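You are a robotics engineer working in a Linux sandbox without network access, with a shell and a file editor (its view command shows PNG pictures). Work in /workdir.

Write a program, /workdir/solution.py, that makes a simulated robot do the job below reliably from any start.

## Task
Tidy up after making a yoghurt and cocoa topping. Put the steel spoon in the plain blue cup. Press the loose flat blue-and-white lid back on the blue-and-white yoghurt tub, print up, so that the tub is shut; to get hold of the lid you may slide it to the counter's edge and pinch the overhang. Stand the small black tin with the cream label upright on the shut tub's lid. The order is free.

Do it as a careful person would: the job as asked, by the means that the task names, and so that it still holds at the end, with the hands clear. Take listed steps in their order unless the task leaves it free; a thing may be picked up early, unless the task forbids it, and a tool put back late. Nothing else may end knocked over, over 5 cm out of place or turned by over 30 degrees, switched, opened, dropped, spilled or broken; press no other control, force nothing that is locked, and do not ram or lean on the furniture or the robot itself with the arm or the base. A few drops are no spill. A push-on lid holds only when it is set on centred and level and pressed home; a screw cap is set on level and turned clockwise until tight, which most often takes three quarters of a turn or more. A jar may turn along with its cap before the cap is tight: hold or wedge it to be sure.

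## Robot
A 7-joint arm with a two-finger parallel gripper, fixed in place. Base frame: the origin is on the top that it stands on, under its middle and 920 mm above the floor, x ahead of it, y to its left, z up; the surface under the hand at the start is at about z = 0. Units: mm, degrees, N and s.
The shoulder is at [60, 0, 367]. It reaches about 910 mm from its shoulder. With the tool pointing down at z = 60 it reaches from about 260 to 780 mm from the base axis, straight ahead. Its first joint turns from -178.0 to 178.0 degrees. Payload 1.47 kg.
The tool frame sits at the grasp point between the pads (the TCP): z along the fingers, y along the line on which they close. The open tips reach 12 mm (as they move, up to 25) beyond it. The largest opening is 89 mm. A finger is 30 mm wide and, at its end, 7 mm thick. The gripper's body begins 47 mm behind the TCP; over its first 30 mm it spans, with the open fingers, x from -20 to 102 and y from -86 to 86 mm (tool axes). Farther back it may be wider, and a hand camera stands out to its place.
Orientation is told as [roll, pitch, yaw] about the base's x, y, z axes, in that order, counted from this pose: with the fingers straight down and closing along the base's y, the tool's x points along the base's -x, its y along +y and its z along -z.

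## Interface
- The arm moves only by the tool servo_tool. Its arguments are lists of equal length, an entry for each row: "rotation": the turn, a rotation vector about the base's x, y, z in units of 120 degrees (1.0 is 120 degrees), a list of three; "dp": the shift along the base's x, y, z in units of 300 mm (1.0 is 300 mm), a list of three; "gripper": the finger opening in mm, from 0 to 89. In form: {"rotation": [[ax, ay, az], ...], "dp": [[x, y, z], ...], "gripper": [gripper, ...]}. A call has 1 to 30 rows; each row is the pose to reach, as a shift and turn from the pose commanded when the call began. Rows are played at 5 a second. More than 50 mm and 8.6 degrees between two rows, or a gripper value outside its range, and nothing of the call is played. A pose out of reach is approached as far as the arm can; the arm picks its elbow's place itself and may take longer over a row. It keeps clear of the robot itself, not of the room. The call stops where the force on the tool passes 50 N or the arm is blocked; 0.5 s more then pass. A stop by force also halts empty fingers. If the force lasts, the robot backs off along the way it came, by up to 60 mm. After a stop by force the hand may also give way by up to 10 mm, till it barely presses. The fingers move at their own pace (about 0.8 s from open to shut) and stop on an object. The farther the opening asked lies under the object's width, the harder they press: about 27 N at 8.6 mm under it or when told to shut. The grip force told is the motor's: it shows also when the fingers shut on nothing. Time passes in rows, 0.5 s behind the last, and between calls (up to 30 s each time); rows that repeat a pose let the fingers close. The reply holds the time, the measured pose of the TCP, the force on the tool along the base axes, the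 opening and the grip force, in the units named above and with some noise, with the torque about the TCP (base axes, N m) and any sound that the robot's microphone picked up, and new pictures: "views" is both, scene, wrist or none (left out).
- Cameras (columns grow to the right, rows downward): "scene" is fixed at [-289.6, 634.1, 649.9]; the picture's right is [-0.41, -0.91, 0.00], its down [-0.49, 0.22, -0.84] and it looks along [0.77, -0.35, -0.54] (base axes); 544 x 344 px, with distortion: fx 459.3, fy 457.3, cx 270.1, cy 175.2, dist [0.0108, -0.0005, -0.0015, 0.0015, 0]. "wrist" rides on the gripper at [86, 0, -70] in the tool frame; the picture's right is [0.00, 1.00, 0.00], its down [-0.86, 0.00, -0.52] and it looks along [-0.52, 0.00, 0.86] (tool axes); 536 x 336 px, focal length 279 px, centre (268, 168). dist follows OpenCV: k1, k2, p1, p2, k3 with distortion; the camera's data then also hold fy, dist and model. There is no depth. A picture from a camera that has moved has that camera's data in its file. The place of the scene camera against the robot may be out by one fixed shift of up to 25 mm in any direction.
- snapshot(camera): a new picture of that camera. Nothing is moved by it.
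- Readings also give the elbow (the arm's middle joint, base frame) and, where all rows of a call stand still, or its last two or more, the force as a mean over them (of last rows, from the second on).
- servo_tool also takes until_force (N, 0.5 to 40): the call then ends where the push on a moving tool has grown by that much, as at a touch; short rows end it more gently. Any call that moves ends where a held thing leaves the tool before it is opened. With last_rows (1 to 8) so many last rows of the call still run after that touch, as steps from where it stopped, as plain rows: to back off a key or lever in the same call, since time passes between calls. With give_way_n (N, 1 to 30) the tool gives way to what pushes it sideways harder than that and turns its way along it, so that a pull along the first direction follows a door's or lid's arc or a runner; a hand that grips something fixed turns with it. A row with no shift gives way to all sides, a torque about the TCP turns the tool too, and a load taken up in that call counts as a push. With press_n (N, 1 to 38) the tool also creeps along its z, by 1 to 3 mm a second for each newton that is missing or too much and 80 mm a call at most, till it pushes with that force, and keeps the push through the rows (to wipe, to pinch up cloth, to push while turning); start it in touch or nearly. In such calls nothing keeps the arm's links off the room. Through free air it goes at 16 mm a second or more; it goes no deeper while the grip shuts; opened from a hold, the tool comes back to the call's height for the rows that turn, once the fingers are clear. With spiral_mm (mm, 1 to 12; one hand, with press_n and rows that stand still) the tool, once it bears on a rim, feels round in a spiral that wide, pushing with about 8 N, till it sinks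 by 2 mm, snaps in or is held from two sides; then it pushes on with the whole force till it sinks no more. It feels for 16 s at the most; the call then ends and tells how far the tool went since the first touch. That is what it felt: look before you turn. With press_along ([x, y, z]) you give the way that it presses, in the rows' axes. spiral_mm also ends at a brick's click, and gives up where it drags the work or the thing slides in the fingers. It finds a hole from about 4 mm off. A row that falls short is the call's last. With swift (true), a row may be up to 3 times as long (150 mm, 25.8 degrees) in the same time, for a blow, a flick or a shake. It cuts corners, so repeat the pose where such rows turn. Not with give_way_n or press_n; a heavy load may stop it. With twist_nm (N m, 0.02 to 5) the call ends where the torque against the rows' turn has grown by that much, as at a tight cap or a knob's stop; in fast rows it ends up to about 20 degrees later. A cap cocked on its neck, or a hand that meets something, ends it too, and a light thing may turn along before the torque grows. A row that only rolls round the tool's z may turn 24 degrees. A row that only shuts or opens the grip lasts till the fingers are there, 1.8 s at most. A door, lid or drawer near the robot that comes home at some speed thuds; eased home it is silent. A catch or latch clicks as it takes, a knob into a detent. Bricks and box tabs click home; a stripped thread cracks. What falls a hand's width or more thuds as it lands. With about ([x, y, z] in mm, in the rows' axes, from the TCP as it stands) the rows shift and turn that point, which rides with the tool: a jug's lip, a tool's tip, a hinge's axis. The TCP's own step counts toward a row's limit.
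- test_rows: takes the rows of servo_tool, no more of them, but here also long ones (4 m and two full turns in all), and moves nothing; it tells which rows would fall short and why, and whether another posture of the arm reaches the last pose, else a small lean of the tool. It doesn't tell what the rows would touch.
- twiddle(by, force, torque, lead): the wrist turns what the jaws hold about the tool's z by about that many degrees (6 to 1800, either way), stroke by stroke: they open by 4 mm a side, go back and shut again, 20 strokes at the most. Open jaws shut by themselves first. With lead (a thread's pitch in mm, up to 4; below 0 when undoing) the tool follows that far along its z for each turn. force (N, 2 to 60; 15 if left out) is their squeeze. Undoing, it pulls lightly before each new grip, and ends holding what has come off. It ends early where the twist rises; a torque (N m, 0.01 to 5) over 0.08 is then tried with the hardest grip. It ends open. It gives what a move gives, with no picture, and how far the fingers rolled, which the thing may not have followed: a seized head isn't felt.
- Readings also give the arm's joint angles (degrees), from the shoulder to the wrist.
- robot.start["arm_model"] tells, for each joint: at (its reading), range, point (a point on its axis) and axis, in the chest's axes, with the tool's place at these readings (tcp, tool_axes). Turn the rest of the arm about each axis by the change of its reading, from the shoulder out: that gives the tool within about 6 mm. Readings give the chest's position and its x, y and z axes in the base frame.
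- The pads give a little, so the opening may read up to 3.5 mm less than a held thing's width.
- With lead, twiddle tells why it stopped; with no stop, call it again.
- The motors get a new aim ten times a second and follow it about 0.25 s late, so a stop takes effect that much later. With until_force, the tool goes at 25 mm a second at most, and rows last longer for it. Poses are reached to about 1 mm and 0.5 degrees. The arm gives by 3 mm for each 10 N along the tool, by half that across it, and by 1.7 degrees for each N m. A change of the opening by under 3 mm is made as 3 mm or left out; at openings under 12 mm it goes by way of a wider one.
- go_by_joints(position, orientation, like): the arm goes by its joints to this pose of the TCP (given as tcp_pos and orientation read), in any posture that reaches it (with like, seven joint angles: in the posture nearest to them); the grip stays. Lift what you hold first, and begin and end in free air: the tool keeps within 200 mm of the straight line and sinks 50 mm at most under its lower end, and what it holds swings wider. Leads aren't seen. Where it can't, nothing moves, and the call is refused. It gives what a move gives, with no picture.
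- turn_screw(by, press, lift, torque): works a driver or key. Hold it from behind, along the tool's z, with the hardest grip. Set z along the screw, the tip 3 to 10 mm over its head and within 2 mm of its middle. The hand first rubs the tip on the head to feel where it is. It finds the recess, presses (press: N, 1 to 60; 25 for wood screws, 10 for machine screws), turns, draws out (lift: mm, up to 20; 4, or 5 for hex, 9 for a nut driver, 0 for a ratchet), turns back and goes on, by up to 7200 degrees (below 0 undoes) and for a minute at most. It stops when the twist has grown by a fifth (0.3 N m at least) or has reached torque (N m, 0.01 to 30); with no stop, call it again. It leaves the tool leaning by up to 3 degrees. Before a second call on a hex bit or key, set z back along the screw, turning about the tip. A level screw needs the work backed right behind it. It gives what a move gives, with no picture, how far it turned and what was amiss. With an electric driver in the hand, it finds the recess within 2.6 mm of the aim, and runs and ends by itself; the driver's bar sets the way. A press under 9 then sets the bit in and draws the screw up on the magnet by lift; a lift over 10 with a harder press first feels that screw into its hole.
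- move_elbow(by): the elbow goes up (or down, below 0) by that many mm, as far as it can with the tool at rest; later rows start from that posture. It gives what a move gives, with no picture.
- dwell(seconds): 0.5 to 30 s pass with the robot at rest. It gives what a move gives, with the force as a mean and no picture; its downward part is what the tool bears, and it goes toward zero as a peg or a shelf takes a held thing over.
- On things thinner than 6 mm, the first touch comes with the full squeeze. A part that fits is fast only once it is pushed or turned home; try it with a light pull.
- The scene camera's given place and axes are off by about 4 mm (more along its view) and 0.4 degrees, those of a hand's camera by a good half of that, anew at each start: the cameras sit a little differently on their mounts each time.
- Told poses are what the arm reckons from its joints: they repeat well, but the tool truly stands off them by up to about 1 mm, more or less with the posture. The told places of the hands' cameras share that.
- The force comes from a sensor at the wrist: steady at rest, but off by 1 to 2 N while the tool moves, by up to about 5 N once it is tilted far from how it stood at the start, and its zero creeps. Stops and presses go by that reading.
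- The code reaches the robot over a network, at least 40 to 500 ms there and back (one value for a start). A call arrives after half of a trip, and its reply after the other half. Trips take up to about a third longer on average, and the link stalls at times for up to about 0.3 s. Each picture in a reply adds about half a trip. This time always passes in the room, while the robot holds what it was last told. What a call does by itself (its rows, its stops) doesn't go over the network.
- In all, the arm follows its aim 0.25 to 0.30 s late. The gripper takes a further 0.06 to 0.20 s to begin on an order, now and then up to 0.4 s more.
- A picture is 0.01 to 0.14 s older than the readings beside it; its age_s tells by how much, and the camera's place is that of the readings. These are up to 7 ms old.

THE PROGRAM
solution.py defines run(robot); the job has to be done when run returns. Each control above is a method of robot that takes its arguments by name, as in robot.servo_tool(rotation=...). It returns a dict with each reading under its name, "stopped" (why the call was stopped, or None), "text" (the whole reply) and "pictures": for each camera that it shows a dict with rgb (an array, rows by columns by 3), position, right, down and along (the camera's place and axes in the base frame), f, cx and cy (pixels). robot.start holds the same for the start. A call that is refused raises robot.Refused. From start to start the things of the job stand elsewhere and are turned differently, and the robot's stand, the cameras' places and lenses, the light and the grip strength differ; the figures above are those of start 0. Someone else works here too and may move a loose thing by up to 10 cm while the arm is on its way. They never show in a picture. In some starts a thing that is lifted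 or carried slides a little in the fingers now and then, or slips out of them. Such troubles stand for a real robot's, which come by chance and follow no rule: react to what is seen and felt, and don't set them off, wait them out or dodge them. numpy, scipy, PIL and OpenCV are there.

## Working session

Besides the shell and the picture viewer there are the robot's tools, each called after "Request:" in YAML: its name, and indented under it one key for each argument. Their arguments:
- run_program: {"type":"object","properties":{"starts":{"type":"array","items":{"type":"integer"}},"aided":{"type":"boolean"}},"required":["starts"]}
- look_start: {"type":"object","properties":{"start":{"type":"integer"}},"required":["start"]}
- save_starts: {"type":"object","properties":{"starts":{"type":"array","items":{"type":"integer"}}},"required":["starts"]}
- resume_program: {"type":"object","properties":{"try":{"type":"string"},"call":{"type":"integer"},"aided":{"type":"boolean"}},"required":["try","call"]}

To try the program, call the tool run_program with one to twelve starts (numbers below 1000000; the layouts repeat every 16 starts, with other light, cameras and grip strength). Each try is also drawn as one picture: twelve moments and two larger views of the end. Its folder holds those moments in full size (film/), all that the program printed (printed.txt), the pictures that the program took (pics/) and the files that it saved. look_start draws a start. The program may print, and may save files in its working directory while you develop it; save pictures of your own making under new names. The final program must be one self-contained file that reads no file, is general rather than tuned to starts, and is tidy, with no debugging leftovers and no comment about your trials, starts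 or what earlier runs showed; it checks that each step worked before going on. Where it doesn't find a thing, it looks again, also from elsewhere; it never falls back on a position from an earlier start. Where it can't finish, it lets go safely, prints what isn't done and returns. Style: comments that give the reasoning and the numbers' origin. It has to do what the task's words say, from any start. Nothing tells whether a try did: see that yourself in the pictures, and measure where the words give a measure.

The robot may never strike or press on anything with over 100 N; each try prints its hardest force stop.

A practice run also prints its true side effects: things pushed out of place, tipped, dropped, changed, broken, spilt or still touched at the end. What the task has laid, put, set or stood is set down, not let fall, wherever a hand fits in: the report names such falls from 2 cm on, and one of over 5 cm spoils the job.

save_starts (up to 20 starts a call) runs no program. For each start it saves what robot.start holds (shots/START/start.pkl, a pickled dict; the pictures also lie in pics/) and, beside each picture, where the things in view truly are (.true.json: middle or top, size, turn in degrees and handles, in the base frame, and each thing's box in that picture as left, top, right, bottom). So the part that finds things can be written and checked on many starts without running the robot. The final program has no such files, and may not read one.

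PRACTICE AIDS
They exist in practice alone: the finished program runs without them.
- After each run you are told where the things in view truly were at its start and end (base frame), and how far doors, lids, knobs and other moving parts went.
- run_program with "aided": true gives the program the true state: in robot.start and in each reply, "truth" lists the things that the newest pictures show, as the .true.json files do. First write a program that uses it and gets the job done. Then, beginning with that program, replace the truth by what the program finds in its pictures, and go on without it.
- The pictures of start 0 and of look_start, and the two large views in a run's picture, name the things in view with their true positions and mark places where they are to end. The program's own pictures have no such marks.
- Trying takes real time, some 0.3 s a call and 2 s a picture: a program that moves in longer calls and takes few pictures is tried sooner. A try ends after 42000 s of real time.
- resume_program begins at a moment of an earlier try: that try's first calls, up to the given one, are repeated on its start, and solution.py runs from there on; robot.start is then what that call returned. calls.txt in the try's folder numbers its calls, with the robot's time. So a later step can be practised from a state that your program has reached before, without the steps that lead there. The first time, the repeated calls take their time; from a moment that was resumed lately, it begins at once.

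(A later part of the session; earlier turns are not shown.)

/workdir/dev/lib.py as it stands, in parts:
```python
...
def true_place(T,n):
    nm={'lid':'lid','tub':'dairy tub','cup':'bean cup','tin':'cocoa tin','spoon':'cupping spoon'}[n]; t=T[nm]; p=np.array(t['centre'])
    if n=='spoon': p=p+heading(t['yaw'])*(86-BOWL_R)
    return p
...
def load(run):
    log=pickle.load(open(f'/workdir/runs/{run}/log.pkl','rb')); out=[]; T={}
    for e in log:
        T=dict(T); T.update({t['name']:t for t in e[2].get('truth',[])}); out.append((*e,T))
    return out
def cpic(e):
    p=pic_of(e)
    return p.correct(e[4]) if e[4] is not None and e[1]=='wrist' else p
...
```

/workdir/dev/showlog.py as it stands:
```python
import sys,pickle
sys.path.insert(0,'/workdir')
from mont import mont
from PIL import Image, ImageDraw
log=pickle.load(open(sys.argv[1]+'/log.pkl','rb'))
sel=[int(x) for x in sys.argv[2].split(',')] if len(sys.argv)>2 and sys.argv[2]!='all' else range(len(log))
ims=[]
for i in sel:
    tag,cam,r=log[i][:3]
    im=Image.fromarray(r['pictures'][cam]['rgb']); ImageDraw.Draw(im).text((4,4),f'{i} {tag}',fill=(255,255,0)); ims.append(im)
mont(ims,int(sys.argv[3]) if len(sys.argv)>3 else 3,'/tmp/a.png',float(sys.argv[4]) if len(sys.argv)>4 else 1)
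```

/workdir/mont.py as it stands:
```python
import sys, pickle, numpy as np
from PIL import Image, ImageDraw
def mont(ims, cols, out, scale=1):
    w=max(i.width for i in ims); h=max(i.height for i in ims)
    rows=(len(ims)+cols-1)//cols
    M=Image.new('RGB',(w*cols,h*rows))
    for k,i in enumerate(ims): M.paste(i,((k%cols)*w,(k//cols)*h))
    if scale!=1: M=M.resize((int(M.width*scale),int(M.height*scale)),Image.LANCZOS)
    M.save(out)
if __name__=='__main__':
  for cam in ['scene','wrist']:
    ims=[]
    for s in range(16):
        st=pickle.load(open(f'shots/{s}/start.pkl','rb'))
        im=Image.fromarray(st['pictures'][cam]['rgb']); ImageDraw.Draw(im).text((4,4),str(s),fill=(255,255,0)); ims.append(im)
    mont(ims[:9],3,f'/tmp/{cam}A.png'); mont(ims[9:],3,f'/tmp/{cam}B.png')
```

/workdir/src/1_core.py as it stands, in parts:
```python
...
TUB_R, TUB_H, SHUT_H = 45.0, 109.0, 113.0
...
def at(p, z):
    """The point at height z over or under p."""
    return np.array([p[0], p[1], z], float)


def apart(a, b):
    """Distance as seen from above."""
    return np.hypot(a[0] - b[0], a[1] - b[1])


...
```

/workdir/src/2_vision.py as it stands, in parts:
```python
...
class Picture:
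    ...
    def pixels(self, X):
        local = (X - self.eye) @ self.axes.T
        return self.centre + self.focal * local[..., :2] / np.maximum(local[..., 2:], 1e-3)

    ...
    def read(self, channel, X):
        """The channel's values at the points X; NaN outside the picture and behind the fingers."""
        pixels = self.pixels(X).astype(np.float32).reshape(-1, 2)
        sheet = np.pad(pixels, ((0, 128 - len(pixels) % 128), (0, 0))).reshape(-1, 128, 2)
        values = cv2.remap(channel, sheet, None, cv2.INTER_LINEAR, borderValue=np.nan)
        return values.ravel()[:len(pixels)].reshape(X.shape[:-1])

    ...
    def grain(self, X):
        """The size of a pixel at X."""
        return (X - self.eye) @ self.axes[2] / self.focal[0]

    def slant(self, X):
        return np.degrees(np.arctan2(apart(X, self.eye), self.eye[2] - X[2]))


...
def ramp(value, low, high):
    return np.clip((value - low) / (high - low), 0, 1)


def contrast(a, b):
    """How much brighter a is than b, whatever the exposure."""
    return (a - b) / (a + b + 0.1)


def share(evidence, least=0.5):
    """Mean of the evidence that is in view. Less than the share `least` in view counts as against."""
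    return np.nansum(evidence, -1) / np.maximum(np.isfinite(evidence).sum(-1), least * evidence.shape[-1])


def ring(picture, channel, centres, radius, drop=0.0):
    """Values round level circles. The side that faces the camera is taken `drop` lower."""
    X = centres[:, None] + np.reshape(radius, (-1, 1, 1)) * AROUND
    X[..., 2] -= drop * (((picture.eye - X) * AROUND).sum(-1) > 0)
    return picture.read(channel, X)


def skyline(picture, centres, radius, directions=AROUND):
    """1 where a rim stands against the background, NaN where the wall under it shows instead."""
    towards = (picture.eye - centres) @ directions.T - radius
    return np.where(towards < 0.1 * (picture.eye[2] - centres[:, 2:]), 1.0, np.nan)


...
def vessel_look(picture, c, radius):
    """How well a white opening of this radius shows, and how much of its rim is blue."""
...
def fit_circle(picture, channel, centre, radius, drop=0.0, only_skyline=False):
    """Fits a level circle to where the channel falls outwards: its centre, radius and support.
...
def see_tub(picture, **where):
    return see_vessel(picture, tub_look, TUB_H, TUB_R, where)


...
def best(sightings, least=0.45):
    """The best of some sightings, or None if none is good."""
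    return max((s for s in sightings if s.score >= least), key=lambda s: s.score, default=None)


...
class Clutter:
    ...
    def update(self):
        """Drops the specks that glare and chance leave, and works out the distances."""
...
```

```bash
cd /workdir && sed -n 1,175p runs/071_start104/trace.txt | cut -c1-130 | grep -v "jump<\|grip<" | head -130; python dev/showlog.py runs/071_start104 5,7,61,62 2 1.4
```

```text
1 first_sight_of_lid<get_bearings PIC 0 
2 first_sight_of_lid<get_bearings PIC 1 
4 view<first_sight_of_lid<get_bearings PIC 2 
    seen lid [678.3 218.3   9.5] 1.00 err [-1.7  4.3]
6 view<survey<get_bearings PIC 3 
8 view<survey<get_bearings PIC 4 
10 view<survey<get_bearings PIC 5 
12 view<survey<get_bearings PIC 6 
14 view<survey<get_bearings PIC 7 
19 view<survey<get_bearings PIC 8 
21 view<survey<get_bearings PIC 9 
23 view<survey<get_bearings PIC 10 
    seen cup [708.   42.7  85. ] 0.88 err [-1.   4.7]
    seen tin [920.6  -5.6 115. ] 0.95 err [1.6 5.4]
    seen spoon [516.8 159.3   6. ] 0.63 err [1.1 1.3]
    plans the lid [(24.3, [50, 230]), (25.5, [30, 230]), (28.0, [50, 270]), (28.9, [30, 270])] [  6.  50.  -7.  53.  36.  69. -78.
25 can_follow<calibrate<get_bearings every row is in reach
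26 move<calibrate<get_bearings t 57.5 [543.1, 228.7, 315.5] F [0.4, 0.0, -0.1] w 88.8 q [ 16   2   3 124  38  40 -77]   
27 calibrate<get_bearings PIC 11 
    seen lid [677.6 217.2   9.5] 1.00 err [-2.4  3.2]
28 move<calibrate<get_bearings t 61.2 [665.8, 183.1, 126.0] F [0.1, -0.1, 0.1] w 88.8 q [   9   40    3  101   50   32 -100]   
29 calibrate<get_bearings PIC 12 
    seen lid [678.1 216.6   9.5] 1.00 err [-1.9  2.6]
30 move<calibrate<get_bearings t 65.3 [786.2, 136.9, 315.6] F [0.1, -0.2, -0.2] w 88.8 q [  5  50  -5  53  35  68 -78]   
31 calibrate<get_bearings PIC 13 
    seen lid [676.1 218.3   9.5] 1.00 err [-3.9  4.3]
    plans the lid [(24.2, [-50, 230]), (25.9, [-30, 230]), (28.0, [-50, 270]), (29.4, [-30, 270])] [ 30.   2. -10. 124. -38.  40. 
33 can_follow<calibrate<get_bearings every row is in reach
34 move<calibrate<get_bearings t 70.8 [711.9, 349.6, 315.4] F [0.3, -0.2, 0.1] w 88.8 q [ 38  50  -3  54 -28  66  76]   
35 calibrate<get_bearings PIC 14 
    seen lid [682.9 216.1   9.5] 1.00 err [2.9 2.1]
36 move<calibrate<get_bearings t 74.5 [646.2, 236.9, 125.8] F [0.3, 0.0, 0.2] w 88.8 q [ 37  40 -12 102 -42  29  95]   
37 calibrate<get_bearings PIC 15 
    seen lid [682.5 215.9   9.5] 1.00 err [2.5 1.9]
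38 move<calibrate<get_bearings t 78.6 [579.6, 124.9, 316.0] F [0.2, -0.1, 0.2] w 88.8 q [ 32   2 -12 124 -37  39  77]   
39 calibrate<get_bearings PIC 16 
    seen lid [683.6 217.6   9.5] 0.96 err [3.6 3.6]
41 view<find<shut_tub PIC 17 
    seen cup [708.6  37.9  85. ] 0.93 err [-0.4 -0.1]
    seen lid [679.8 214.5   9.5] 1.00 err [-0.2  0.5]
    plans push the lid [(7.1, [135.0, 58.0, 0.0]), (8.5, [125.0, 59.0, 0.0]), (8.6, [135.0, 58.0, 14.0]), (10.0, [145.0, 59.0, 0.0
44 can_follow<push_lid<shut_tub every row is in reach
45 move<visit<push_lid<shut_tub t 99.4 [693.6, 200.1, 134.6] F [0.3, 0.2, 0.4] w 70.0 q [  17   51    1   73   -1   55 -117]   
46 glance<push_lid<shut_tub PIC 18 
    seen lid [679.9 214.6   9.5] 1.00 err [-0.1  0.6]
47 move<visit<push_lid<shut_tub t 102.6 [720.8, 174.7, 48.0] F [-0.1, 0.0, 0.0] w 70.0 q [  14   65    2   62   -2   53 -120]   
48 feel<creep<push_lid<shut_tub t 105.0 [720.1, 174.0, 22.6] F [0.3, -0.1, -0.1] w 70.0 q [  14   69    2   60   -2   51 -119]   
49 feel<push_lid<shut_tub t 108.5 [673.7, 221.2, 22.6] F [0.3, -0.2, 0.1] w 70.0 q [  18   61    2   75   -3   44 -114]    [lid [6
    seen lid [638.7 255.9   9.5] 1.00 err [ 0.7 -0.1]
50 move<leave<push_lid<shut_tub t 109.4 [677.4, 216.9, 22.6] F [0.7, 0.0, 0.1] w 70.0 q [  18   62    2   74   -3   44 -114]   
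51 move<leave<push_lid<shut_tub t 110.5 [677.9, 216.2, 47.5] F [0.2, 0.0, 0.0] w 70.0 q [  17   59    3   75   -3   46 -114]   
52 move<leave<push_lid<shut_tub t 112.4 [652.3, 242.0, 134.9] F [0.2, 0.0, 0.0] w 70.0 q [  21   46    2   82   -2   52 -112]   
53 move<leave<push_lid<shut_tub t 115.1 [652.8, 241.5, 310.3] F [0.1, 0.0, -0.1] w 70.0 q [  20   36    4   70   -2   75 -112]   
56 view<find<shut_tub PIC 19 
    seen tub [811.6 308.  109. ] 0.58 err [-0.4  1. ]
    seen lid [638.2 257.1   9.5] 1.00 err [0.2 1.1]
58 view<find<shut_tub PIC 20 
    seen lid [637.6 256.8   9.5] 0.94 err [-0.4  0.8]
60 view<survey<find<shut_tub PIC 21 
62 view<survey<find<shut_tub PIC 22 
64 view<survey<find<shut_tub PIC 23 
66 view<survey<find<shut_tub PIC 24 
68 view<survey<find<shut_tub PIC 25 
70 view<survey<find<shut_tub PIC 26 
72 view<survey<find<shut_tub PIC 27 
74 view<survey<find<shut_tub PIC 28 
    seen lid [637.7 257.    9.5] 0.95 err [-0.3  1. ]
    seen cup [707.7  40.   85. ] 0.96 err [-1.3  2. ]
    seen tin [918.9 -10.4 115. ] 0.96 err [-0.1  0.6]
76 view<survey<find<shut_tub PIC 29 
78 view<survey<find<shut_tub PIC 30 
80 view<survey<find<shut_tub PIC 31 
82 view<survey<find<shut_tub PIC 32 
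84 view<survey<find<shut_tub PIC 33 
86 view<survey<find<shut_tub PIC 34 
88 view<survey<find<shut_tub PIC 35 
90 view<survey<find<shut_tub PIC 36 
    seen lid [638.2 257.2   9.5] 0.96 err [0.2 1.2]
    seen cup [708.1  38.6  85. ] 0.96 err [-0.9  0.6]
    seen tin [919.3 -10.4 115. ] 0.96 err [0.3 0.6]
92 view<survey<find<shut_tub PIC 37 
94 view<survey<find<shut_tub PIC 38 
96 view<survey<find<shut_tub PIC 39 
98 view<survey<find<shut_tub PIC 40 
100 view<survey<find<shut_tub PIC 41 
102 view<survey<find<shut_tub PIC 42 
104 view<survey<find<shut_tub PIC 43 
106 view<survey<find<shut_tub PIC 44 
    seen spoon [510.8 155.    6. ] 0.65 err [-4.8 -3. ]
    seen lid [638.  257.1   9.5] 0.97 err [-0.   1.1]
    seen cup [707.   38.7  85. ] 0.93 err [-2.   0.7]
    seen tub [811. 308. 109.] 0.64 err [-1.  1.]
    seen tin [919.3 -10.5 115. ] 0.94 err [0.3 0.5]
108 view<find<shut_tub PIC 45 
    seen lid [637.9 257.    9.5] 0.94 err [-0.1  1. ]
    seen tub [811.5 308.  109. ] 0.68 err [-0.5  1. ]
    plans pinch the lid [(16.2, [-35.0, 1.0, 50.0]), (16.7, [-35.0, -1.0, 50.0]), (17.0, [-45.0, 1.0, 50.0]), (17.4, [-35.0, 1.0, 
111 can_follow<cover_tub<shut_tub every row is in reach
112 move<visit<cover_tub<shut_tub t 292.0 [552.1, 317.4, 124.1] F [0.5, 0.0, 0.0] w 39.6 q [ 59  62  -1  91 -87  91  63]   
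113 glance<cover_tub<shut_tub PIC 46 
    seen lid [638.2 257.6   9.5] 1.00 err [0.2 1.6]
114 move<visit<cover_tub<shut_tub t 294.7 [552.0, 318.2, 5.4] F [-0.1, -0.1, 0.6] w 39.6 q [ 59  83  -1  72 -86  90  65]   
115 feel<creep<cover_tub<shut_tub t 298.1 [584.1, 294.1, 4.7] F [0.3, -0.1, 0.4] w 39.6 q [ 56  83  -4  73 -88  87  65]   
117 move<visit<cover_tub<shut_tub t 300.7 [584.5, 293.8, 21.1] F [-0.2, -0.7, -0.6] w 9.6 q [ 55  79  -2  76 -90  88  65]    [lid 
118 move<visit<cover_tub<shut_tub t 302.4 [625.7, 266.5, 70.4] F [0.3, -0.4, 0.2] w 9.6 q [ 52  71  -5  83 -92  83  65]    [lid [6
119 move<visit<cover_tub<shut_tub t 304.8 [625.8, 266.3, 216.0] F [0.3, -0.1, 0.0] w 9.6 q [ 53  48  -7  99 -92  82  57]    [lid [
120 cover_tub<shut_tub PIC 47 
    hold [-1.  -0.4 65.7] 0.5 ('true', array([-0.3,  0.4, 67.8]))
121 can_follow<carry<cover_tub<shut_tub every row is in reach
122 move<visit<carry<cover_tub<shut_tub t 307.0 [648.7, 341.6, 214.9] F [0.4, -0.4, 0.4] w 9.6 q [  54   46   -9  102 -114   69   
123 move<visit<cover_tub<shut_tub t 309.0 [747.8, 321.9, 185.4] F [0.0, -0.6, 0.3] w 9.6 q [  45   60  -11   82 -119   60   63]   
124 cover_tub<shut_tub PIC 48 
    hold [-0.  -0.9 65.7] 1.0 ('true', array([ 0.1,  0.7, 67.4]))
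    seen tub [811.5 308.  109. ] 0.68 err [-0.5  1. ]
125 move<visit<cover_tub<shut_tub t 310.5 [750.4, 321.4, 146.1] F [0.3, 0.0, -0.5] w 9.6 q [  42   62   -9   79 -116   55   60]   
126 cover_tub<shut_tub PIC 49  [lid [817 307 139] tilt 6 yaw -111.0]
    hold [-0.  -0.  65.7] 0.0 ('true', array([-1. ,  1. , 68.5]))
    seen tub [811.5 308.  109. ] 0.68 err [-0.5  1. ]
127 move<visit<cover_tub<shut_tub t 311.6 [750.9, 319.8, 147.3] F [0.4, -0.3, 0.1] w 9.6 q [  42   62   -9   80 -116   54   60]   
128 weigh<cover_tub<shut_tub t 312.9 [751.1, 319.8, 147.7] F [0.3, -0.3, 0.0] w 9.6 q [  42   62   -9   80 -116   54   60]    [lid
129 feel<cover_tub<shut_tub t 315.7 [750.9, 319.4, 127.0] F [0.2, -0.5, 0.1] w 9.6 q [  42   65   -8   78 -117   54   61]    [lid 
130 weigh<ease<cover_tub<shut_tub t 317.0 [750.9, 319.4, 127.3] F [0.3, -0.4, -0.1] w 9.6 q [  42   64   -8   78 -117   54   61]  
131 feel<cover_tub<shut_tub t 318.0 [749.3, 321.0, 127.7] F [0.6, -0.5, 0.1] w 9.6 q [  42   64   -8   78 -116   54   60]    [lid 
132 weigh<ease<cover_tub<shut_tub t 319.3 [749.3, 320.9, 127.2] F [0.3, -0.4, 0.2] w 9.6 q [  42   64   -8   78 -116   54   60]   
133 cover_tub<shut_tub PIC 50 
    seen tub [811.5 308.  109. ] 0.68 err [-0.5  1. ]
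    seen lid [811.5 308.  113. ] 1.00 err [-3.5  1. ]
```

View /tmp/a.png

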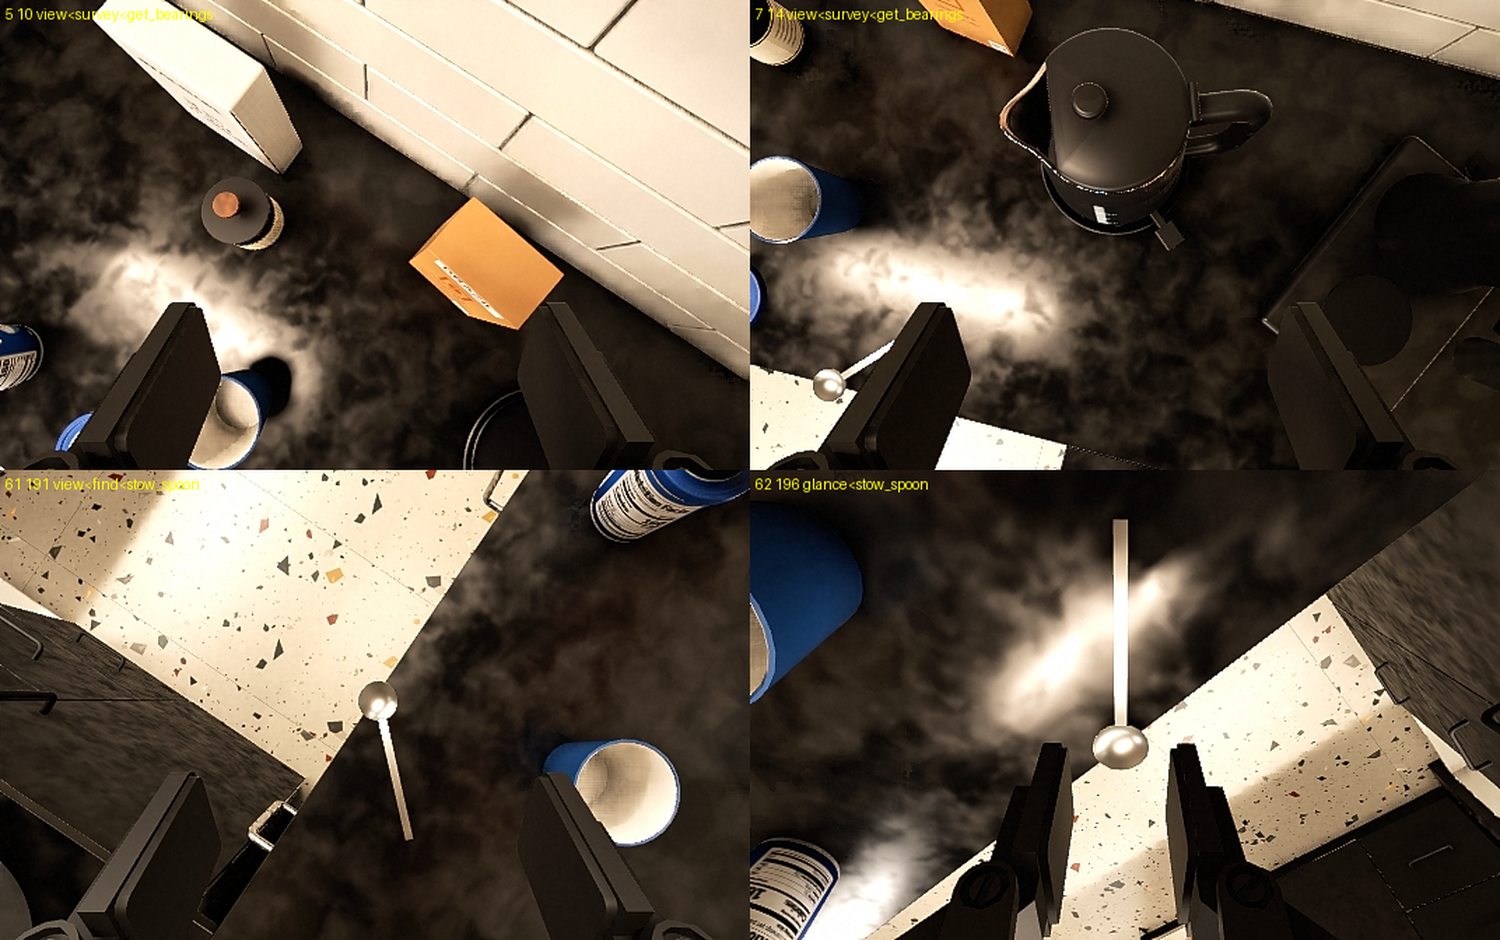

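```bash
cd /workdir && sed -n 1,286p src/2_vision.py; python dev/showlog.py runs/071_start104 20,45 2 1.4
```

```text
# -------------------------------------------------------------------------------------- seeing

class Picture:
    """A picture with its camera. `grey` is brightness; `blue` is above 0 for blue, below for brown."""

    def __init__(self, data):
        self.told = np.array(data["position"], float), np.array([data["right"], data["down"], data["along"]], float)
        self.eye, self.axes = self.told
        self.focal = np.array([data["f"], data.get("fy", data["f"])], float)
        self.centre = np.array([data["cx"], data["cy"]], float)
        rgb = np.asarray(data["rgb"], np.float32) / 255
        if "dist" in data:
            lens = np.diag([*self.focal, 1.0])
            lens[:2, 2] = self.centre
            rgb = cv2.undistort(rgb, lens, np.array(data["dist"], float))
        # Most of what is bright here is white, so the brightest 4 % show the colour cast.
        cast = np.median(rgb[rgb.min(2) >= np.percentile(rgb.min(2), 96)], 0) + 0.01
        red, _, blue = np.moveaxis(cv2.GaussianBlur(rgb, (0, 0), 0.6) * cast.mean() / cast, 2, 0)
        self.grey, self.blue = rgb.mean(2), (blue - red) / (blue + red + 0.15)

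    def correct(self, error):
        """Allows for the camera's error on its mount: a shift and a turn in its own axes."""
        eye, axes = self.told
        self.eye, self.axes = eye + error[:3] @ axes, Rotation.from_rotvec(error[3:], degrees=True).as_matrix() @ axes
        return self

    def pixels(self, X):
        local = (X - self.eye) @ self.axes.T
        return self.centre + self.focal * local[..., :2] / np.maximum(local[..., 2:], 1e-3)

    def rays(self, pixels):
        return (pixels - self.centre) / self.focal @ self.axes[:2] + self.axes[2]

    def on_level(self, pixels, z):
        """Where the rays through these pixels come down to the height z."""
        rays = self.rays(pixels)
        return self.eye + rays * (z - self.eye[2]) / np.minimum(rays[..., 2:], -1e-3)

    def read(self, channel, X):
        """The channel's values at the points X; NaN outside the picture and behind the fingers."""
        pixels = self.pixels(X).astype(np.float32).reshape(-1, 2)
        sheet = np.pad(pixels, ((0, 128 - len(pixels) % 128), (0, 0))).reshape(-1, 128, 2)
        values = cv2.remap(channel, sheet, None, cv2.INTER_LINEAR, borderValue=np.nan)
        return values.ravel()[:len(pixels)].reshape(X.shape[:-1])

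    def cover(self, centres, radii):
        """The pixels within the convex outline of these balls."""
        rims = centres[:, None] + np.asarray(radii)[:, None, None] * (AROUND @ self.axes)
        outline = np.clip(self.pixels(rims.reshape(-1, 3)), -3000, 3000).astype(np.int32)
        return cv2.fillConvexPoly(np.zeros(self.grey.shape, np.uint8), cv2.convexHull(outline), 1) > 0

    def grain(self, X):
        """The size of a pixel at X."""
        return (X - self.eye) @ self.axes[2] / self.focal[0]

    def slant(self, X):
        return np.degrees(np.arctan2(apart(X, self.eye), self.eye[2] - X[2]))


AROUND = heading(np.arange(0, 360, 15.0))


def ramp(value, low, high):
    return np.clip((value - low) / (high - low), 0, 1)


def contrast(a, b):
    """How much brighter a is than b, whatever the exposure."""
    return (a - b) / (a + b + 0.1)


def share(evidence, least=0.5):
    """Mean of the evidence that is in view. Less than the share `least` in view counts as against."""
    return np.nansum(evidence, -1) / np.maximum(np.isfinite(evidence).sum(-1), least * evidence.shape[-1])


def ring(picture, channel, centres, radius, drop=0.0):
    """Values round level circles. The side that faces the camera is taken `drop` lower."""
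    X = centres[:, None] + np.reshape(radius, (-1, 1, 1)) * AROUND
    X[..., 2] -= drop * (((picture.eye - X) * AROUND).sum(-1) > 0)
    return picture.read(channel, X)


def skyline(picture, centres, radius, directions=AROUND):
    """1 where a rim stands against the background, NaN where the wall under it shows instead."""
    towards = (picture.eye - centres) @ directions.T - radius
    return np.where(towards < 0.1 * (picture.eye[2] - centres[:, 2:]), 1.0, np.nan)


def lid_look(picture, c):
    """A white label within a blue ring that ends at the lid's edge."""
    label, band, beyond = (ring(picture, picture.blue, c, r, drop) for r, drop in ((28, 0), (40, 0), (55, LID_H)))
    lit = contrast(ring(picture, picture.grey, c, 28), ring(picture, picture.grey, c, 40))
    return share(ramp(band - label, 0.02, 0.1) * ramp(lit, 0, 0.05), 0.7) * ramp(share(ramp(band - beyond, 0, 0.08)), 0.3, 0.7)


def underside_look(picture, c):
    """A plain blue disc."""
    blue = np.minimum.reduce([ring(picture, picture.blue, c, r) for r in (12, 28, 40)])
    return share(ramp(blue - ring(picture, picture.blue, c, 55, LID_H), 0.05, 0.2) * ramp(blue, 0.1, 0.25), 0.7)


def vessel_look(picture, c, radius):
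    """How well a white opening of this radius shows, and how much of its rim is blue."""
    margin, sky = np.maximum(2 * picture.grain(c), 2.5), skyline(picture, c, radius)
    inner, outer = (ring(picture, picture.grey, c, radius + way * margin) for way in (-1, 1))
    edge = share(ramp(contrast(inner, outer), 0.05, 0.25) * sky, 0.45)
    hollow = ring(picture, picture.grey, c, 0.75 * radius)
    filled = share(ramp(contrast(hollow, np.nanmedian(outer, 1)[:, None]), -0.1, 0.1))
    rim = np.fmax.reduce([ring(picture, picture.blue, c, radius + way * margin) for way in (-1, -0.5, 0, 0.5, 1)])
    inside = ring(picture, picture.blue, c, radius - 2.5 * margin)
    return edge * filled * (share(ramp(inside, 0.05, 0.15)) < 0.2), share(ramp(rim - inside, 0.06, 0.12) * sky, 0.4)


def tub_look(picture, c):
    white, blue_rim = vessel_look(picture, c, TUB_R)
    return white * (1 - ramp(blue_rim, 0.25, 0.6))


def cup_look(picture, c):
    white, blue_rim = vessel_look(picture, c, CUP_INNER_R)
    return white * ramp(blue_rim, 0.25, 0.6)


def tin_look(picture, c):
    """The brown knob on the black cap."""
    knob, round_it = (ring(picture, picture.blue, c, r, 8) for r in (0.6 * KNOB_R, 1.4 * KNOB_R))
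    lit = np.nanmedian(ring(picture, picture.grey, c, 0.5 * KNOB_R), 1)[:, None]
    cap = ring(picture, picture.grey, c - (KNOB_H - CAP_H) * UP, 0.8 * CAP_R)
    return share(ramp(round_it - knob, 0.04, 0.18) * ramp(-knob, 0.08, 0.16), 0.8) * share(ramp(contrast(lit, cap), -0.05, 0.12))


def best_places(picture, look, z, near=None, within=np.inf, count=4):
    """The places at height z where a look fits best, as (score, place); every other pixel is tried."""
    v, u = np.mgrid[0:picture.grey.shape[0]:2, 0:picture.grey.shape[1]:2]
    places = picture.on_level(np.stack([u, v], -1), z)
    tried = (cv2.dilate(np.nan_to_num(picture.grey), np.ones((41, 41)))[v, u] > 0.12) & (np.linalg.norm(places - picture.eye, axis=-1) < 1500)
    if near is not None:
        tried &= np.linalg.norm((places - near)[..., :2], axis=-1) < within
    scores = np.zeros(u.shape)
    scores[tried] = look(picture, places[tried])
    scores = ndimage.gaussian_filter(scores, 0.4)
    peaks = (scores == ndimage.maximum_filter(scores, 9)) & (scores > 0.15)
    for score, place in sorted(zip(scores[peaks], places[peaks]), key=lambda peak: -peak[0])[:count]:
        # A look fits about equally well over a few millimetres: the middle of that patch counts.
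        weights = np.maximum(scores - 0.7 * score, 0) * (np.linalg.norm(places - place, axis=-1) < 10)
        yield score, np.tensordot(weights, places, 2) / weights.sum()


def steepest_fall(picture, channel, starts, ways, reach):
    """How far along each way, within +-reach, the channel falls fastest. NaN where it does not."""
    steps = np.linspace(-reach, reach, 33)
    values = picture.read(channel, starts[:, None] + steps[:, None] * ways[..., None, :])
    fall = -ndimage.gaussian_filter1d(values, 2.0, order=1, mode="nearest")
    fall = np.where(np.isfinite(fall).all(1, keepdims=True), fall, 0)
    peak = fall.max(1, keepdims=True)
    weight = np.maximum(fall - 0.6 * peak, 0) * (np.abs(steps - steps[fall.argmax(1), None]) < reach / 2)
    clear = (peak[:, 0] > max(0.25 * np.percentile(peak, 75), 0.002)) & (fall[:, [0, -1]].max(1) < 0.7 * peak[:, 0])
    return np.where(clear, weight @ steps / (weight.sum(1) + 1e-12), np.nan)


def fit_circle(picture, channel, centre, radius, drop=0.0, only_skyline=False):
    """Fits a level circle to where the channel falls outwards: its centre, radius and support.

    The radius is held to the one given, firmly in the first wide search, which may find other edges
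    too. After that it is free where the edge shows all round.
    """
    ways = heading(np.arange(0, 360, 4.0))
    size = radius
    for reach, least_hold in ((5, 3.0), (3.5, 0.1), (3.5, 0.1)):
        grain = picture.grain(centre)
        X = centre + size * ways
        X[:, 2] -= drop * (((picture.eye - X) * ways).sum(1) > 0)
        found = steepest_fall(picture, channel, X, ways, reach * grain)
        if only_skyline:
            found *= skyline(picture, centre[None], radius, ways)[0]
        seen = np.isfinite(found)
        if seen.sum() < 20:
            return centre, size, 0.0
        points = (X + found[:, None] * ways)[seen, :2]
        hold = max(least_hold, np.linalg.norm(ways[seen].mean(0)) > 0.35)
        fit = least_squares(lambda c: np.append(np.linalg.norm(points - c[:2], axis=1) - c[2], [hold * (c[2] - radius)] * 20),
                            [*centre[:2], size], loss="soft_l1", f_scale=0.3 * grain)
        centre, size = at(fit.x, centre[2]), fit.x[2]
    return centre, size, (np.abs(fit.fun[:len(points)]) < grain).sum() / len(ways)


def tangent_normals(picture, centre, axis, radius):
    """The outward directions of the two sides at which the camera's rays graze a round body."""
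    ahead = np.cross(axis, np.cross(centre - picture.eye, axis))
    sine = radius / np.linalg.norm(ahead)
    return [side * np.sqrt(1 - sine ** 2) * np.cross(axis, unit(ahead)) - sine * unit(ahead) for side in (1, -1)]


def slopes(picture, channel, starts, way):
    """The channel's rise per mm along a way, from each start, at the steps of SCAN."""
    values = picture.read(channel, starts[:, None] + SCAN[:, None] * way)
    return ndimage.gaussian_filter1d(values, 2.0, order=1, mode="nearest") / (SCAN[1] - SCAN[0])


SCAN = np.arange(-9, 9.1, 0.25)


Sighting = namedtuple("Sighting", "score p way", defaults=(None,))


def see_lid(picture, levels=(LID_H, SHUT_H), **where):
    """The lid on the counter or on the tub: its label has the right size at one height only.

    Its way is that of its print: down, should it have turned over in a fall.
    """
    for z in levels:
        for score, p in best_places(picture, lid_look, z - LABEL_SUNK, **where):
            p, radius, support = fit_circle(picture, picture.grey, p, LABEL_R)
            yield Sighting(score * ramp(support, 0.2, 0.5) * (1 - ramp(abs(radius / LABEL_R - 1), 0.06, 0.12)), at(p, z), UP)
    for score, p in best_places(picture, underside_look, LID_H, **where):
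        p, radius, support = fit_circle(picture, picture.blue * picture.grey, p, LID_R - 1, drop=LID_H)
        yield Sighting(score * ramp(support, 0.3, 0.6) * (1 - ramp(abs(radius / LID_R - 1), 0.06, 0.1)), p, -UP)


def see_vessel(picture, look, z, radius, where):
    """The rim is thin, so the look is judged anew where the circle has come to fit."""
    for _, p in best_places(picture, look, z, **where):
        p, size, support = fit_circle(picture, picture.grey, p, radius, only_skyline=True)
        yield Sighting(look(picture, p[None])[0] * ramp(support, 0.15, 0.4) * (1 - ramp(abs(size / radius - 1), 0.055, 0.09)), p)


def see_tub(picture, **where):
    return see_vessel(picture, tub_look, TUB_H, TUB_R, where)


def see_cup(picture, **where):
    return see_vessel(picture, cup_look, CUP_H, CUP_INNER_R, where)


def see_tin(picture, levels=(KNOB_H, SHUT_H + KNOB_H), **where):
    for z in levels:
        for score, p in best_places(picture, tin_look, z, **where):
            p, radius, support = fit_circle(picture, -picture.blue * picture.grey, p, KNOB_R, drop=6)
            yield Sighting(score * ramp(support, 0.2, 0.5) * (1 - ramp(abs(radius / KNOB_R - 1), 0.15, 0.25)), p)


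def tub_stands_at(picture, tub):
    """Whether both sides of the tub's outline show within 4 mm of where they should.

    A side is a line along which the colour changes all the way: print, and things behind the
    tub, change it only here and there. The wall tapers from a radius of 45 to 36 at the foot.
    """
    for normal in tangent_normals(picture, tub, UP, TUB_R - 3):
        line = tub + TUB_R * normal - np.arange(8.0, 80, 2)[:, None] * (UP + 0.082 * normal)
        change = np.hypot(slopes(picture, np.sqrt(picture.grey), line, normal), slopes(picture, picture.blue, line, normal) / 2)
        if not (np.nanmedian(change, 0)[np.abs(SCAN) < 4] > 0.025).any():
            return False
    return True


Hold = namedtuple("Hold", "middle droop")     # of the pinched lid: in the tool frame, and in degrees


def see_held_lid(picture, p, R):
    """How the lid sits in the fingers, from its blue far end; None if that does not show.

    The camera sees it edge on. It may have drooped, or swung sideways about the pinch.
    """
    droops = np.arange(-10, 25, 0.5)
    aheads = np.cos(np.radians(droops))[:, None] * R[:, 2] - np.sin(np.radians(droops))[:, None] * np.sign(R[2, 1]) * R[:, 1]
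    axes = np.cross(aheads, R[:, 0])
    middles = p + (tip_reach(LID_H) - PINCH_DEPTH) * R[:, 2] + LID_R * aheads
    across = (middles + 36 * R[:, 0] + 10 * aheads)[:, None] + np.arange(-6, 6.1)[:, None] * axes[:, None]
    blue = np.nan_to_num(ramp(picture.read(picture.blue, across), 0.08, 0.25)).mean(1)
    k = int(round(np.average(np.arange(len(droops)), weights=np.maximum(blue - 0.7 * blue.max(), 1e-9))))
    far = max(tangent_normals(picture, middles[k], axes[k], SKIRT_R), key=lambda normal: normal @ R[:, 0])
    end = middles[k] + SKIRT_R * far + np.arange(-2, 2.1)[:, None] * axes[k]
    fall = np.nan_to_num(-slopes(picture, picture.blue, end, far).mean(0))
    if blue.max() < 0.6 or fall.max() < 0.05:
        return None
    swing = SCAN[fall.argmax()]
    swing -= np.clip(swing, -1.5, 1.5)      # that much is the camera's own error
    return Hold((middles[k] - p) @ R + [swing, 0, 0], droops[k])


# Of the held tin: the TCP's distance from its axis and height over its foot, and the tool's tilt
# at which it hangs upright.
Grasp = namedtuple("Grasp", "ahead height tilt")
```

View /tmp/a.png

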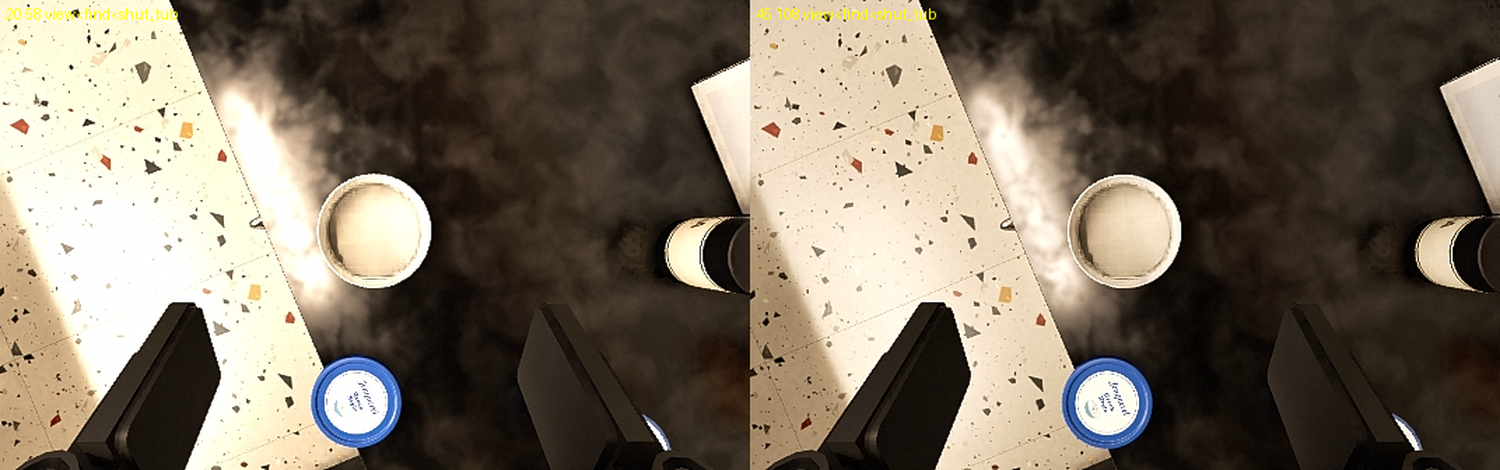

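```bash
cd /workdir && cat > /tmp/t.py <<'EOF'
exec(open('/workdir/dev/lib.py').read())
L=load('071_start104')
for i,e in enumerate(L[:46]):
    if e[1]!='wrist' or 'dairy tub' not in e[5]: continue
    picture=cpic(e); c=at(true_place(e[5],'tub'),TUB_H); u=np.abs(picture.pixels(c)-picture.centre)
    if u[0]>240 or u[1]>140: continue
    p,size,support=fit_circle(picture,picture.grey,c,TUB_R,only_skyline=True); c=p[None]; radius=TUB_R
    margin, sky = np.maximum(2 * picture.grain(c), 2.5), skyline(picture, c, radius)
    inner, outer = (ring(picture, picture.grey, c, radius + way * margin) for way in (-1, 1))
    edge = share(ramp(contrast(inner, outer), 0.05, 0.25) * sky, 0.45)
    hollow = ring(picture, picture.grey, c, 0.75 * radius)
    filled = share(ramp(contrast(hollow, np.nanmedian(outer, 1)[:, None]), -0.1, 0.1))
    s=best(see_tub(picture),0)
    print(i,'slant %.0f size %.1f support %.2f edge %.2f filled %.2f'%(picture.slant(p),size,support,edge[0],filled[0]),np.round(vessel_look(picture,c,TUB_R),2).ravel(),s and (round(s.score,2),round(apart(s.p,p))))
    if i==20: print(contrast(inner,outer).round(2))
EOF
python /tmp/t.py; sed -n 344,530p src/2_vision.py
```

```text
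0 slant 57 size 45.1 support 0.54 edge 1.00 filled 1.00 [1.   0.08] (np.float64(1.0), 0)
10 slant 26 size 45.2 support 0.56 edge 0.79 filled 1.00 [0.79 0.67] (np.float64(0.21), 71)
11 slant 40 size 45.2 support 0.60 edge 1.00 filled 1.00 [1.   0.27] (np.float64(0.94), 0)
13 slant 24 size 45.3 support 0.57 edge 0.64 filled 0.94 [0.6  0.66] (np.float64(0.08), 97)
14 slant 13 size 45.6 support 1.00 edge 1.00 filled 1.00 [1.   0.46] (np.float64(0.4), 0)
17 slant 27 size 45.0 support 0.66 edge 0.96 filled 1.00 [0.96 0.47] (np.float64(0.35), 0)
19 slant 30 size 45.1 support 0.64 edge 1.00 filled 1.00 [1.   0.37] (np.float64(0.65), 0)
20 slant 0 size 45.1 support 0.87 edge 0.75 filled 1.00 [0.75 0.36] (np.float64(0.52), 0)
[[ 0.74  0.66  0.6   0.57  0.22  0.26  0.04 -0.08 -0.1  -0.15 -0.13  0.11
   0.3   0.46  0.58  0.77  0.83  0.85  0.83  0.86  0.87  0.84  0.84  0.82]]
21 slant 7 size 45.1 support 0.71 edge 1.00 filled 1.00 [1.   0.56] (np.float64(0.11), 0)
23 slant 36 size 45.0 support 0.29 edge 0.55 filled 1.00 [0.55 0.58] (np.float64(0.23), 180)
28 slant 8 size 45.0 support 0.58 edge 0.52 filled 0.61 [0.32 0.52] (np.float64(0.16), 172)
29 slant 6 size 45.2 support 1.00 edge 0.99 filled 1.00 [0.99 0.56] (np.float64(0.11), 0)
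30 slant 23 size 45.0 support 0.00 edge 0.19 filled 0.50 [0.09 0.06] (np.float64(0.16), 150)
31 slant 31 size 45.0 support 0.36 edge 0.58 filled 0.95 [0.55 0.78] (np.float64(0.28), 105)
36 slant 9 size 45.1 support 0.81 edge 0.68 filled 0.90 [0.61 0.36] (np.float64(0.41), 0)
37 slant 6 size 45.2 support 1.00 edge 1.00 filled 1.00 [1.   0.51] (np.float64(0.26), 0)
38 slant 18 size 44.4 support 0.28 edge 0.41 filled 0.85 [0.35 0.47] (np.float64(0.28), 147)
39 slant 25 size 45.0 support 0.59 edge 0.79 filled 1.00 [0.79 0.48] (np.float64(0.25), 0)
40 slant 34 size 45.1 support 0.61 edge 1.00 filled 1.00 [1.   0.57] (np.float64(0.19), 107)
44 slant 12 size 45.2 support 0.98 edge 0.85 filled 1.00 [0.85 0.32] (np.float64(0.67), 0)
45 slant 0 size 45.0 support 0.92 edge 0.75 filled 1.00 [0.75 0.29] (np.float64(0.68), 0)
    return [peak[1:] for peak in sorted(peaks, key=lambda peak: -peak[0])[:5]]


def see_spoon(picture, near=None, within=380.0):
    """The handle is a bright strip, with a free end and a bowl. Gives the bowl and the handle's way.

    The handle is looked for first, because the bowl mirrors the room and may hardly show.
    """
    middle = picture.on_level(picture.centre, HANDLE_Z) if near is None else at(near, HANDLE_Z)
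    for p, way in bright_strips(picture, middle, within + SPOON_L):
        line, across = p + np.arange(-60, 61, 4)[:, None] * way, np.cross(UP, way)
        left, right = (steepest_fall(picture, picture.grey, line + side * HANDLE_W / 2, side, 6) for side in (across, -across))
        good = np.abs(left + right) < 3
        if good.sum() < 12:
            continue
        middles = (line + (left - right)[:, None] / 2 * across)[good, :2].astype(np.float32)
        line = cv2.fitLine(middles, cv2.DIST_HUBER, 1, 0.01, 0.01)[:, 0]
        p, way = at(line[2:], HANDLE_Z), at(line[:2], 0)
        for way in (way, -way):
            bowls = p - np.arange(40, 140)[:, None] * way
            strip = bowls[:, None] + np.arange(BOWL_R + 3, SPOON_L - BOWL_R + 19, 2)[:, None] * way
            strip = ridge(*(picture.read(picture.grey, strip + side * HANDLE_W * across) for side in (-1, 0, 1)))
            handle, end = share(strip[:, :-10], 0.8), share(strip[:, -15:-10]) * (1 - share(strip[:, -8:]))
            inner, outer = (ring(picture, picture.grey, at(UP, BOWL_Z - HANDLE_Z) + bowls, BOWL_R + r) for r in (-4, 4))
            bowl = share(ramp(contrast(inner, outer), 0.03, 0.25), 0.8)
            scores = handle * (0.2 + 0.25 * end + 0.55 * ramp(bowl, 0.1, 0.8))
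            k = ndimage.gaussian_filter1d(scores, 1.5).argmax()
            if near is None or apart(bowls[k], near) < within:
                yield Sighting(scores[k], bowls[k], way)


def see_handle_in_cup(picture, cup):
    """The way in which the spoon's handle stands out over the cup's rim, or None.

    It must differ from what shows on both sides of it, inside the rim as well as outside. Against
    the cup's white wall it differs half as much at least. Glare and shadows score under 0.07.
    """
    ways, out = heading(np.arange(360.0))[:, None], np.arange(-20, 31, 2)[:, None]
    scores = []
    for slope in (1.2, 1.5, 1.9):       # it leans at 50 to 62 degrees
        line = cup + (CUP_R + out) * ways + slope * out * UP
        left, middle, right = (np.array([picture.read(channel, line + aside * np.cross(UP, ways))
                                         for channel in (np.sqrt(picture.grey), picture.blue / 2)]) for aside in (-7.5, 0, 7.5))
        stands_out = np.nan_to_num(np.sqrt(np.maximum(((middle - left) * (middle - right)).sum(0), 0)))
        scores.append(np.minimum(2 * stands_out[:, :10].mean(1), np.percentile(stands_out[:, 12:], 35, axis=1)))
    scores = np.max(scores, 0)
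    return ways[scores.argmax(), 0] if scores.max() > 0.1 else None


def best(sightings, least=0.45):
    """The best of some sightings, or None if none is good."""
    return max((s for s in sightings if s.score >= least), key=lambda s: s.score, default=None)


class Edge:
    """The counter's front edge, and the stretch of it along which open floor was seen."""

    def __init__(self, pictures, lid):
        # Coarse: of the lines near the lid, the one with most dark counter before bright floor.
        outward = heading(np.arange(0, 360, 2.0))[:, None, None]
        distance = np.arange(0, 260, 3.0)[:, None, None]
        X = at(lid, 0) + distance * outward + np.arange(-240, 241, 20)[:, None] * np.cross(UP, outward)
        votes = 0
        for picture in pictures:
            near, far = (contrast(*(picture.read(picture.grey, X + side * outward) for side in sides))
                         for sides in ((5, -5), (45, -25)))
            over_counter = ((X[:, :, :1] - picture.eye) * outward).sum(-1) > 20   # else the doors show
            votes = votes + np.nansum(ramp(near, 0.02, 0.2) * ramp(far, 0.02, 0.2) * over_counter, -1)
        i, j = np.unravel_index(votes.argmax(), votes.shape)
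        self.point, self.inward = X[i, j, 12], -outward[i, 0, 0]
        if votes[i, j] < 5:
            raise Trouble("the counter's edge does not show")
        pictures = [picture for picture in pictures if self.inside(picture.eye) > 20]
        for reach in (9, 5):
            line = self.point + np.arange(-300, 301, 6)[:, None] * self.along
            found = np.concatenate([line + steepest_fall(picture, picture.grey, line, self.inward, reach)[:, None] * self.inward
                                    for picture in pictures])
            found = found[np.isfinite(found[:, 0]), :2].astype(np.float32)
            fit = cv2.fitLine(found, cv2.DIST_L1, 0, 0.01, 0.01)[:, 0]
            normal = at((-fit[1], fit[0]), 0)
            self.inward = normal * np.sign(normal @ self.inward)
            self.point = self.point + ((at(fit[2:], 0) - self.point) @ self.inward) * self.inward
        # The aisle reaches as far along the edge as the floor shows beyond it.
        steps = np.arange(-700, 701, 10)
        X = self.point + steps[:, None, None] * self.along - np.arange(10, 70, 10)[:, None] * self.inward
        grey = np.fmax.reduce([np.median(picture.read(picture.grey, X), 1) for picture in pictures])
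        self.floor_grey = np.nanpercentile(grey, 75)
        floor = grey > 0.55 * self.floor_grey
        runs = ndimage.label(ndimage.binary_closing(floor | np.isnan(grey), np.ones(7), border_value=1))[0]
        self.span = steps[floor & (runs == np.bincount(runs[floor]).argmax())][[0, -1]]

    @property
    def along(self):
        return np.cross(UP, self.inward)

    def inside(self, X):
        return (X - self.point) @ self.inward

    def into_aisle(self, X):
        along = (X - self.point) @ self.along
        return np.minimum(-self.inside(X), np.minimum(along - self.span[0], self.span[1] - along))


def blur(image, width):
    return cv2.GaussianBlur(image, (0, 0), width)


class Clutter:
    """Where other things stand, as a map of the counter.

    The wall and bright things stand where no picture sees the dark counter. Black things do not
    show that way, but they hide the counter's cloudy pattern, on which all views of it agree.
    """
    CELL, HEIGHT = 3.0, 240.0

    def __init__(self, edge):
        self.corner, self.axes = edge.point - 840 * edge.along, np.array([edge.inward, edge.along])
        self.X = self.corner + self.CELL * np.moveaxis(np.indices((240, 560)), 0, -1) @ self.axes
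        self.dark_grey = 0.3 * edge.floor_grey
        self.bright = np.zeros((2, *self.X.shape[:2]), int)     # counted at two heights
        self.dark = (edge.inside(self.X) < 100) | (self.bright > 0)
        self.bare = edge.inside(self.X) < 100
        self.patterns = []
        self.field = np.full(self.bare.shape, 500.0)

    def add(self, picture, cylinders):
        """Adds a picture, less the parts of it that show these known cylinders."""
        grey = picture.grey.copy()
        for c, radius, top in cylinders:
            hoops = np.concatenate([at(c, z) + radius * AROUND for z in (0, top)])
            grey[picture.cover(hoops, [4.0] * len(hoops))] = np.nan
            self.bare |= np.linalg.norm(self.X - at(c, 0), axis=-1) < radius + 20
        plain = ndimage.grey_closing(np.nan_to_num(grey), 5) + 0 * grey      # wipes out print and grout
        values = np.array([picture.read(plain, self.X + z * UP) for z in (12, 28)])
        self.dark |= values < self.dark_grey
        self.bright += values >= self.dark_grey
        # The pattern: details of 5 to 20 mm, brought to an even strength.
        plan = np.log(picture.read(blur(grey, 0.7), self.X) + 0.02)
        seen, plan = np.isfinite(plan).astype(np.float32), np.nan_to_num(plan)
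        detail = seen * (blur(plan, 0.8) / (blur(seen, 0.8) + 1e-6) - blur(plan, 3.5) / (blur(seen, 3.5) + 1e-6))
        detail /= np.sqrt(blur(detail ** 2, 2.5) + 1e-5)
        for eye, other, other_seen in self.patterns:
            if np.linalg.norm(eye - picture.eye) > 80:
                both = seen * other_seen
                likeness = blur(detail * other, 5) / np.sqrt(blur(detail ** 2 * both, 5) * blur(other ** 2 * both, 5) + 1e-6)
                self.bare |= (likeness > 0.68) & (blur(both, 5) > 0.6)
        self.patterns.append((picture.eye, detail, seen))

    def update(self):
        """Drops the specks that glare and chance leave, and works out the distances."""
        def blobs(mask, width):
            core = ndimage.distance_transform_edt(mask) * self.CELL > width / 2
            return (ndimage.distance_transform_edt(~core) * self.CELL <= width / 2) & core.any()

        # A thing's foot looks alike from all sides too, which makes it seem 15 mm smaller.
        hidden = ndimage.binary_dilation(blobs(~blobs(self.bare, 24), 90), iterations=int(15 / self.CELL))
        solid = hidden | blobs((~self.dark & (self.bright >= 2)).all(0), 30)
        self.field = self.CELL * (ndimage.distance_transform_edt(~solid) - ndimage.distance_transform_edt(solid))

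    def gap(self, X):
        cells = np.moveaxis((X - self.corner) @ self.axes.T / self.CELL, -1, 0)
        sideways = ndimage.map_coordinates(self.field, cells, order=1, mode="nearest")
        return outside(sideways, X[..., 2] - self.HEIGHT)


def camera_error(pictures, lids):
    """The wrist camera's error on its mount, from sightings of the lid; None if they disagree.

    The label must come out at one place and at its true size, give or take a common blur. The
    weights are the spreads that the robot's description gives: some 3 mm and 0.3 degrees.
    """
    seen = []
    for picture, lid in zip(pictures, lids):
        label, radius, _ = fit_circle(picture, picture.grey, lid - LABEL_SUNK * UP, LABEL_R)
        seen.append([*picture.pixels(label), radius / picture.grain(label)])

    def misfit(x):
        label, blur = at(x[7:], LID_H - LABEL_SUNK), x[6]
        meant = [[*picture.correct(x[:6]).pixels(label), LABEL_R / picture.grain(label) + blur] for picture in pictures]
        return np.append(np.subtract(meant, seen) / [0.35, 0.35, 0.1], x[:7] / [3, 3, 5, 0.3, 0.3, 0.3, 0.5])

    fit = least_squares(misfit, [0, 0, 0, 0, 0, 0, 0, *lids[0][:2]])
    return fit.x[:6] if np.abs(fit.fun[:-7]).max() < 5 else None
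```

```bash
cd /workdir && cat > dev/ev16.py <<'EOF'
exec(open('/workdir/dev/lib.py').read())
# compact set: top views with truth, for colour tuning
out=[]
for d in sorted(glob.glob('/workdir/runs/*')):
    n=os.path.basename(d)
    if int(n[:3])<50 or n[:3]=='070': continue
    try: L=load(n)
    except Exception as e: continue
    errs=[e[4] for e in L if e[4] is not None and np.any(e[4])]
    if not errs or len(L)<18: continue
    for i,e in enumerate(L):
        if e[1]!='wrist' or not('view<' in e[0] or 'glance' in e[0]): continue
        T=dict(L[min(16,len(L)-1)][5]); T.update(e[5])
        if not all(k in T for k in('lid','dairy tub','bean cup','cocoa tin','cupping spoon')): continue
        r={'pictures':{'wrist':e[2]['pictures']['wrist']}}
        last={k:e[3][k] for k in('tcp_pos','orientation','joint angles','gripper_width','ft_force')}
        out.append((n,i,(e[0],e[1],r,last,errs[-1]),{k:T[k] for k in('lid','dairy tub','bean cup','cocoa tin','cupping spoon')}))
    os.makedirs('/workdir/dev/set',exist_ok=True); pickle.dump(out,open(f'/workdir/dev/set/{n}.pkl','wb')); out=[]
EOF
python dev/ev16.py; ls dev/set | wc -l; du -sh dev/set; df -h /workdir | tail -1
```

```text
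44
719M	dev/set
/dev/vda        252G  5.8G   76G   8% /
```

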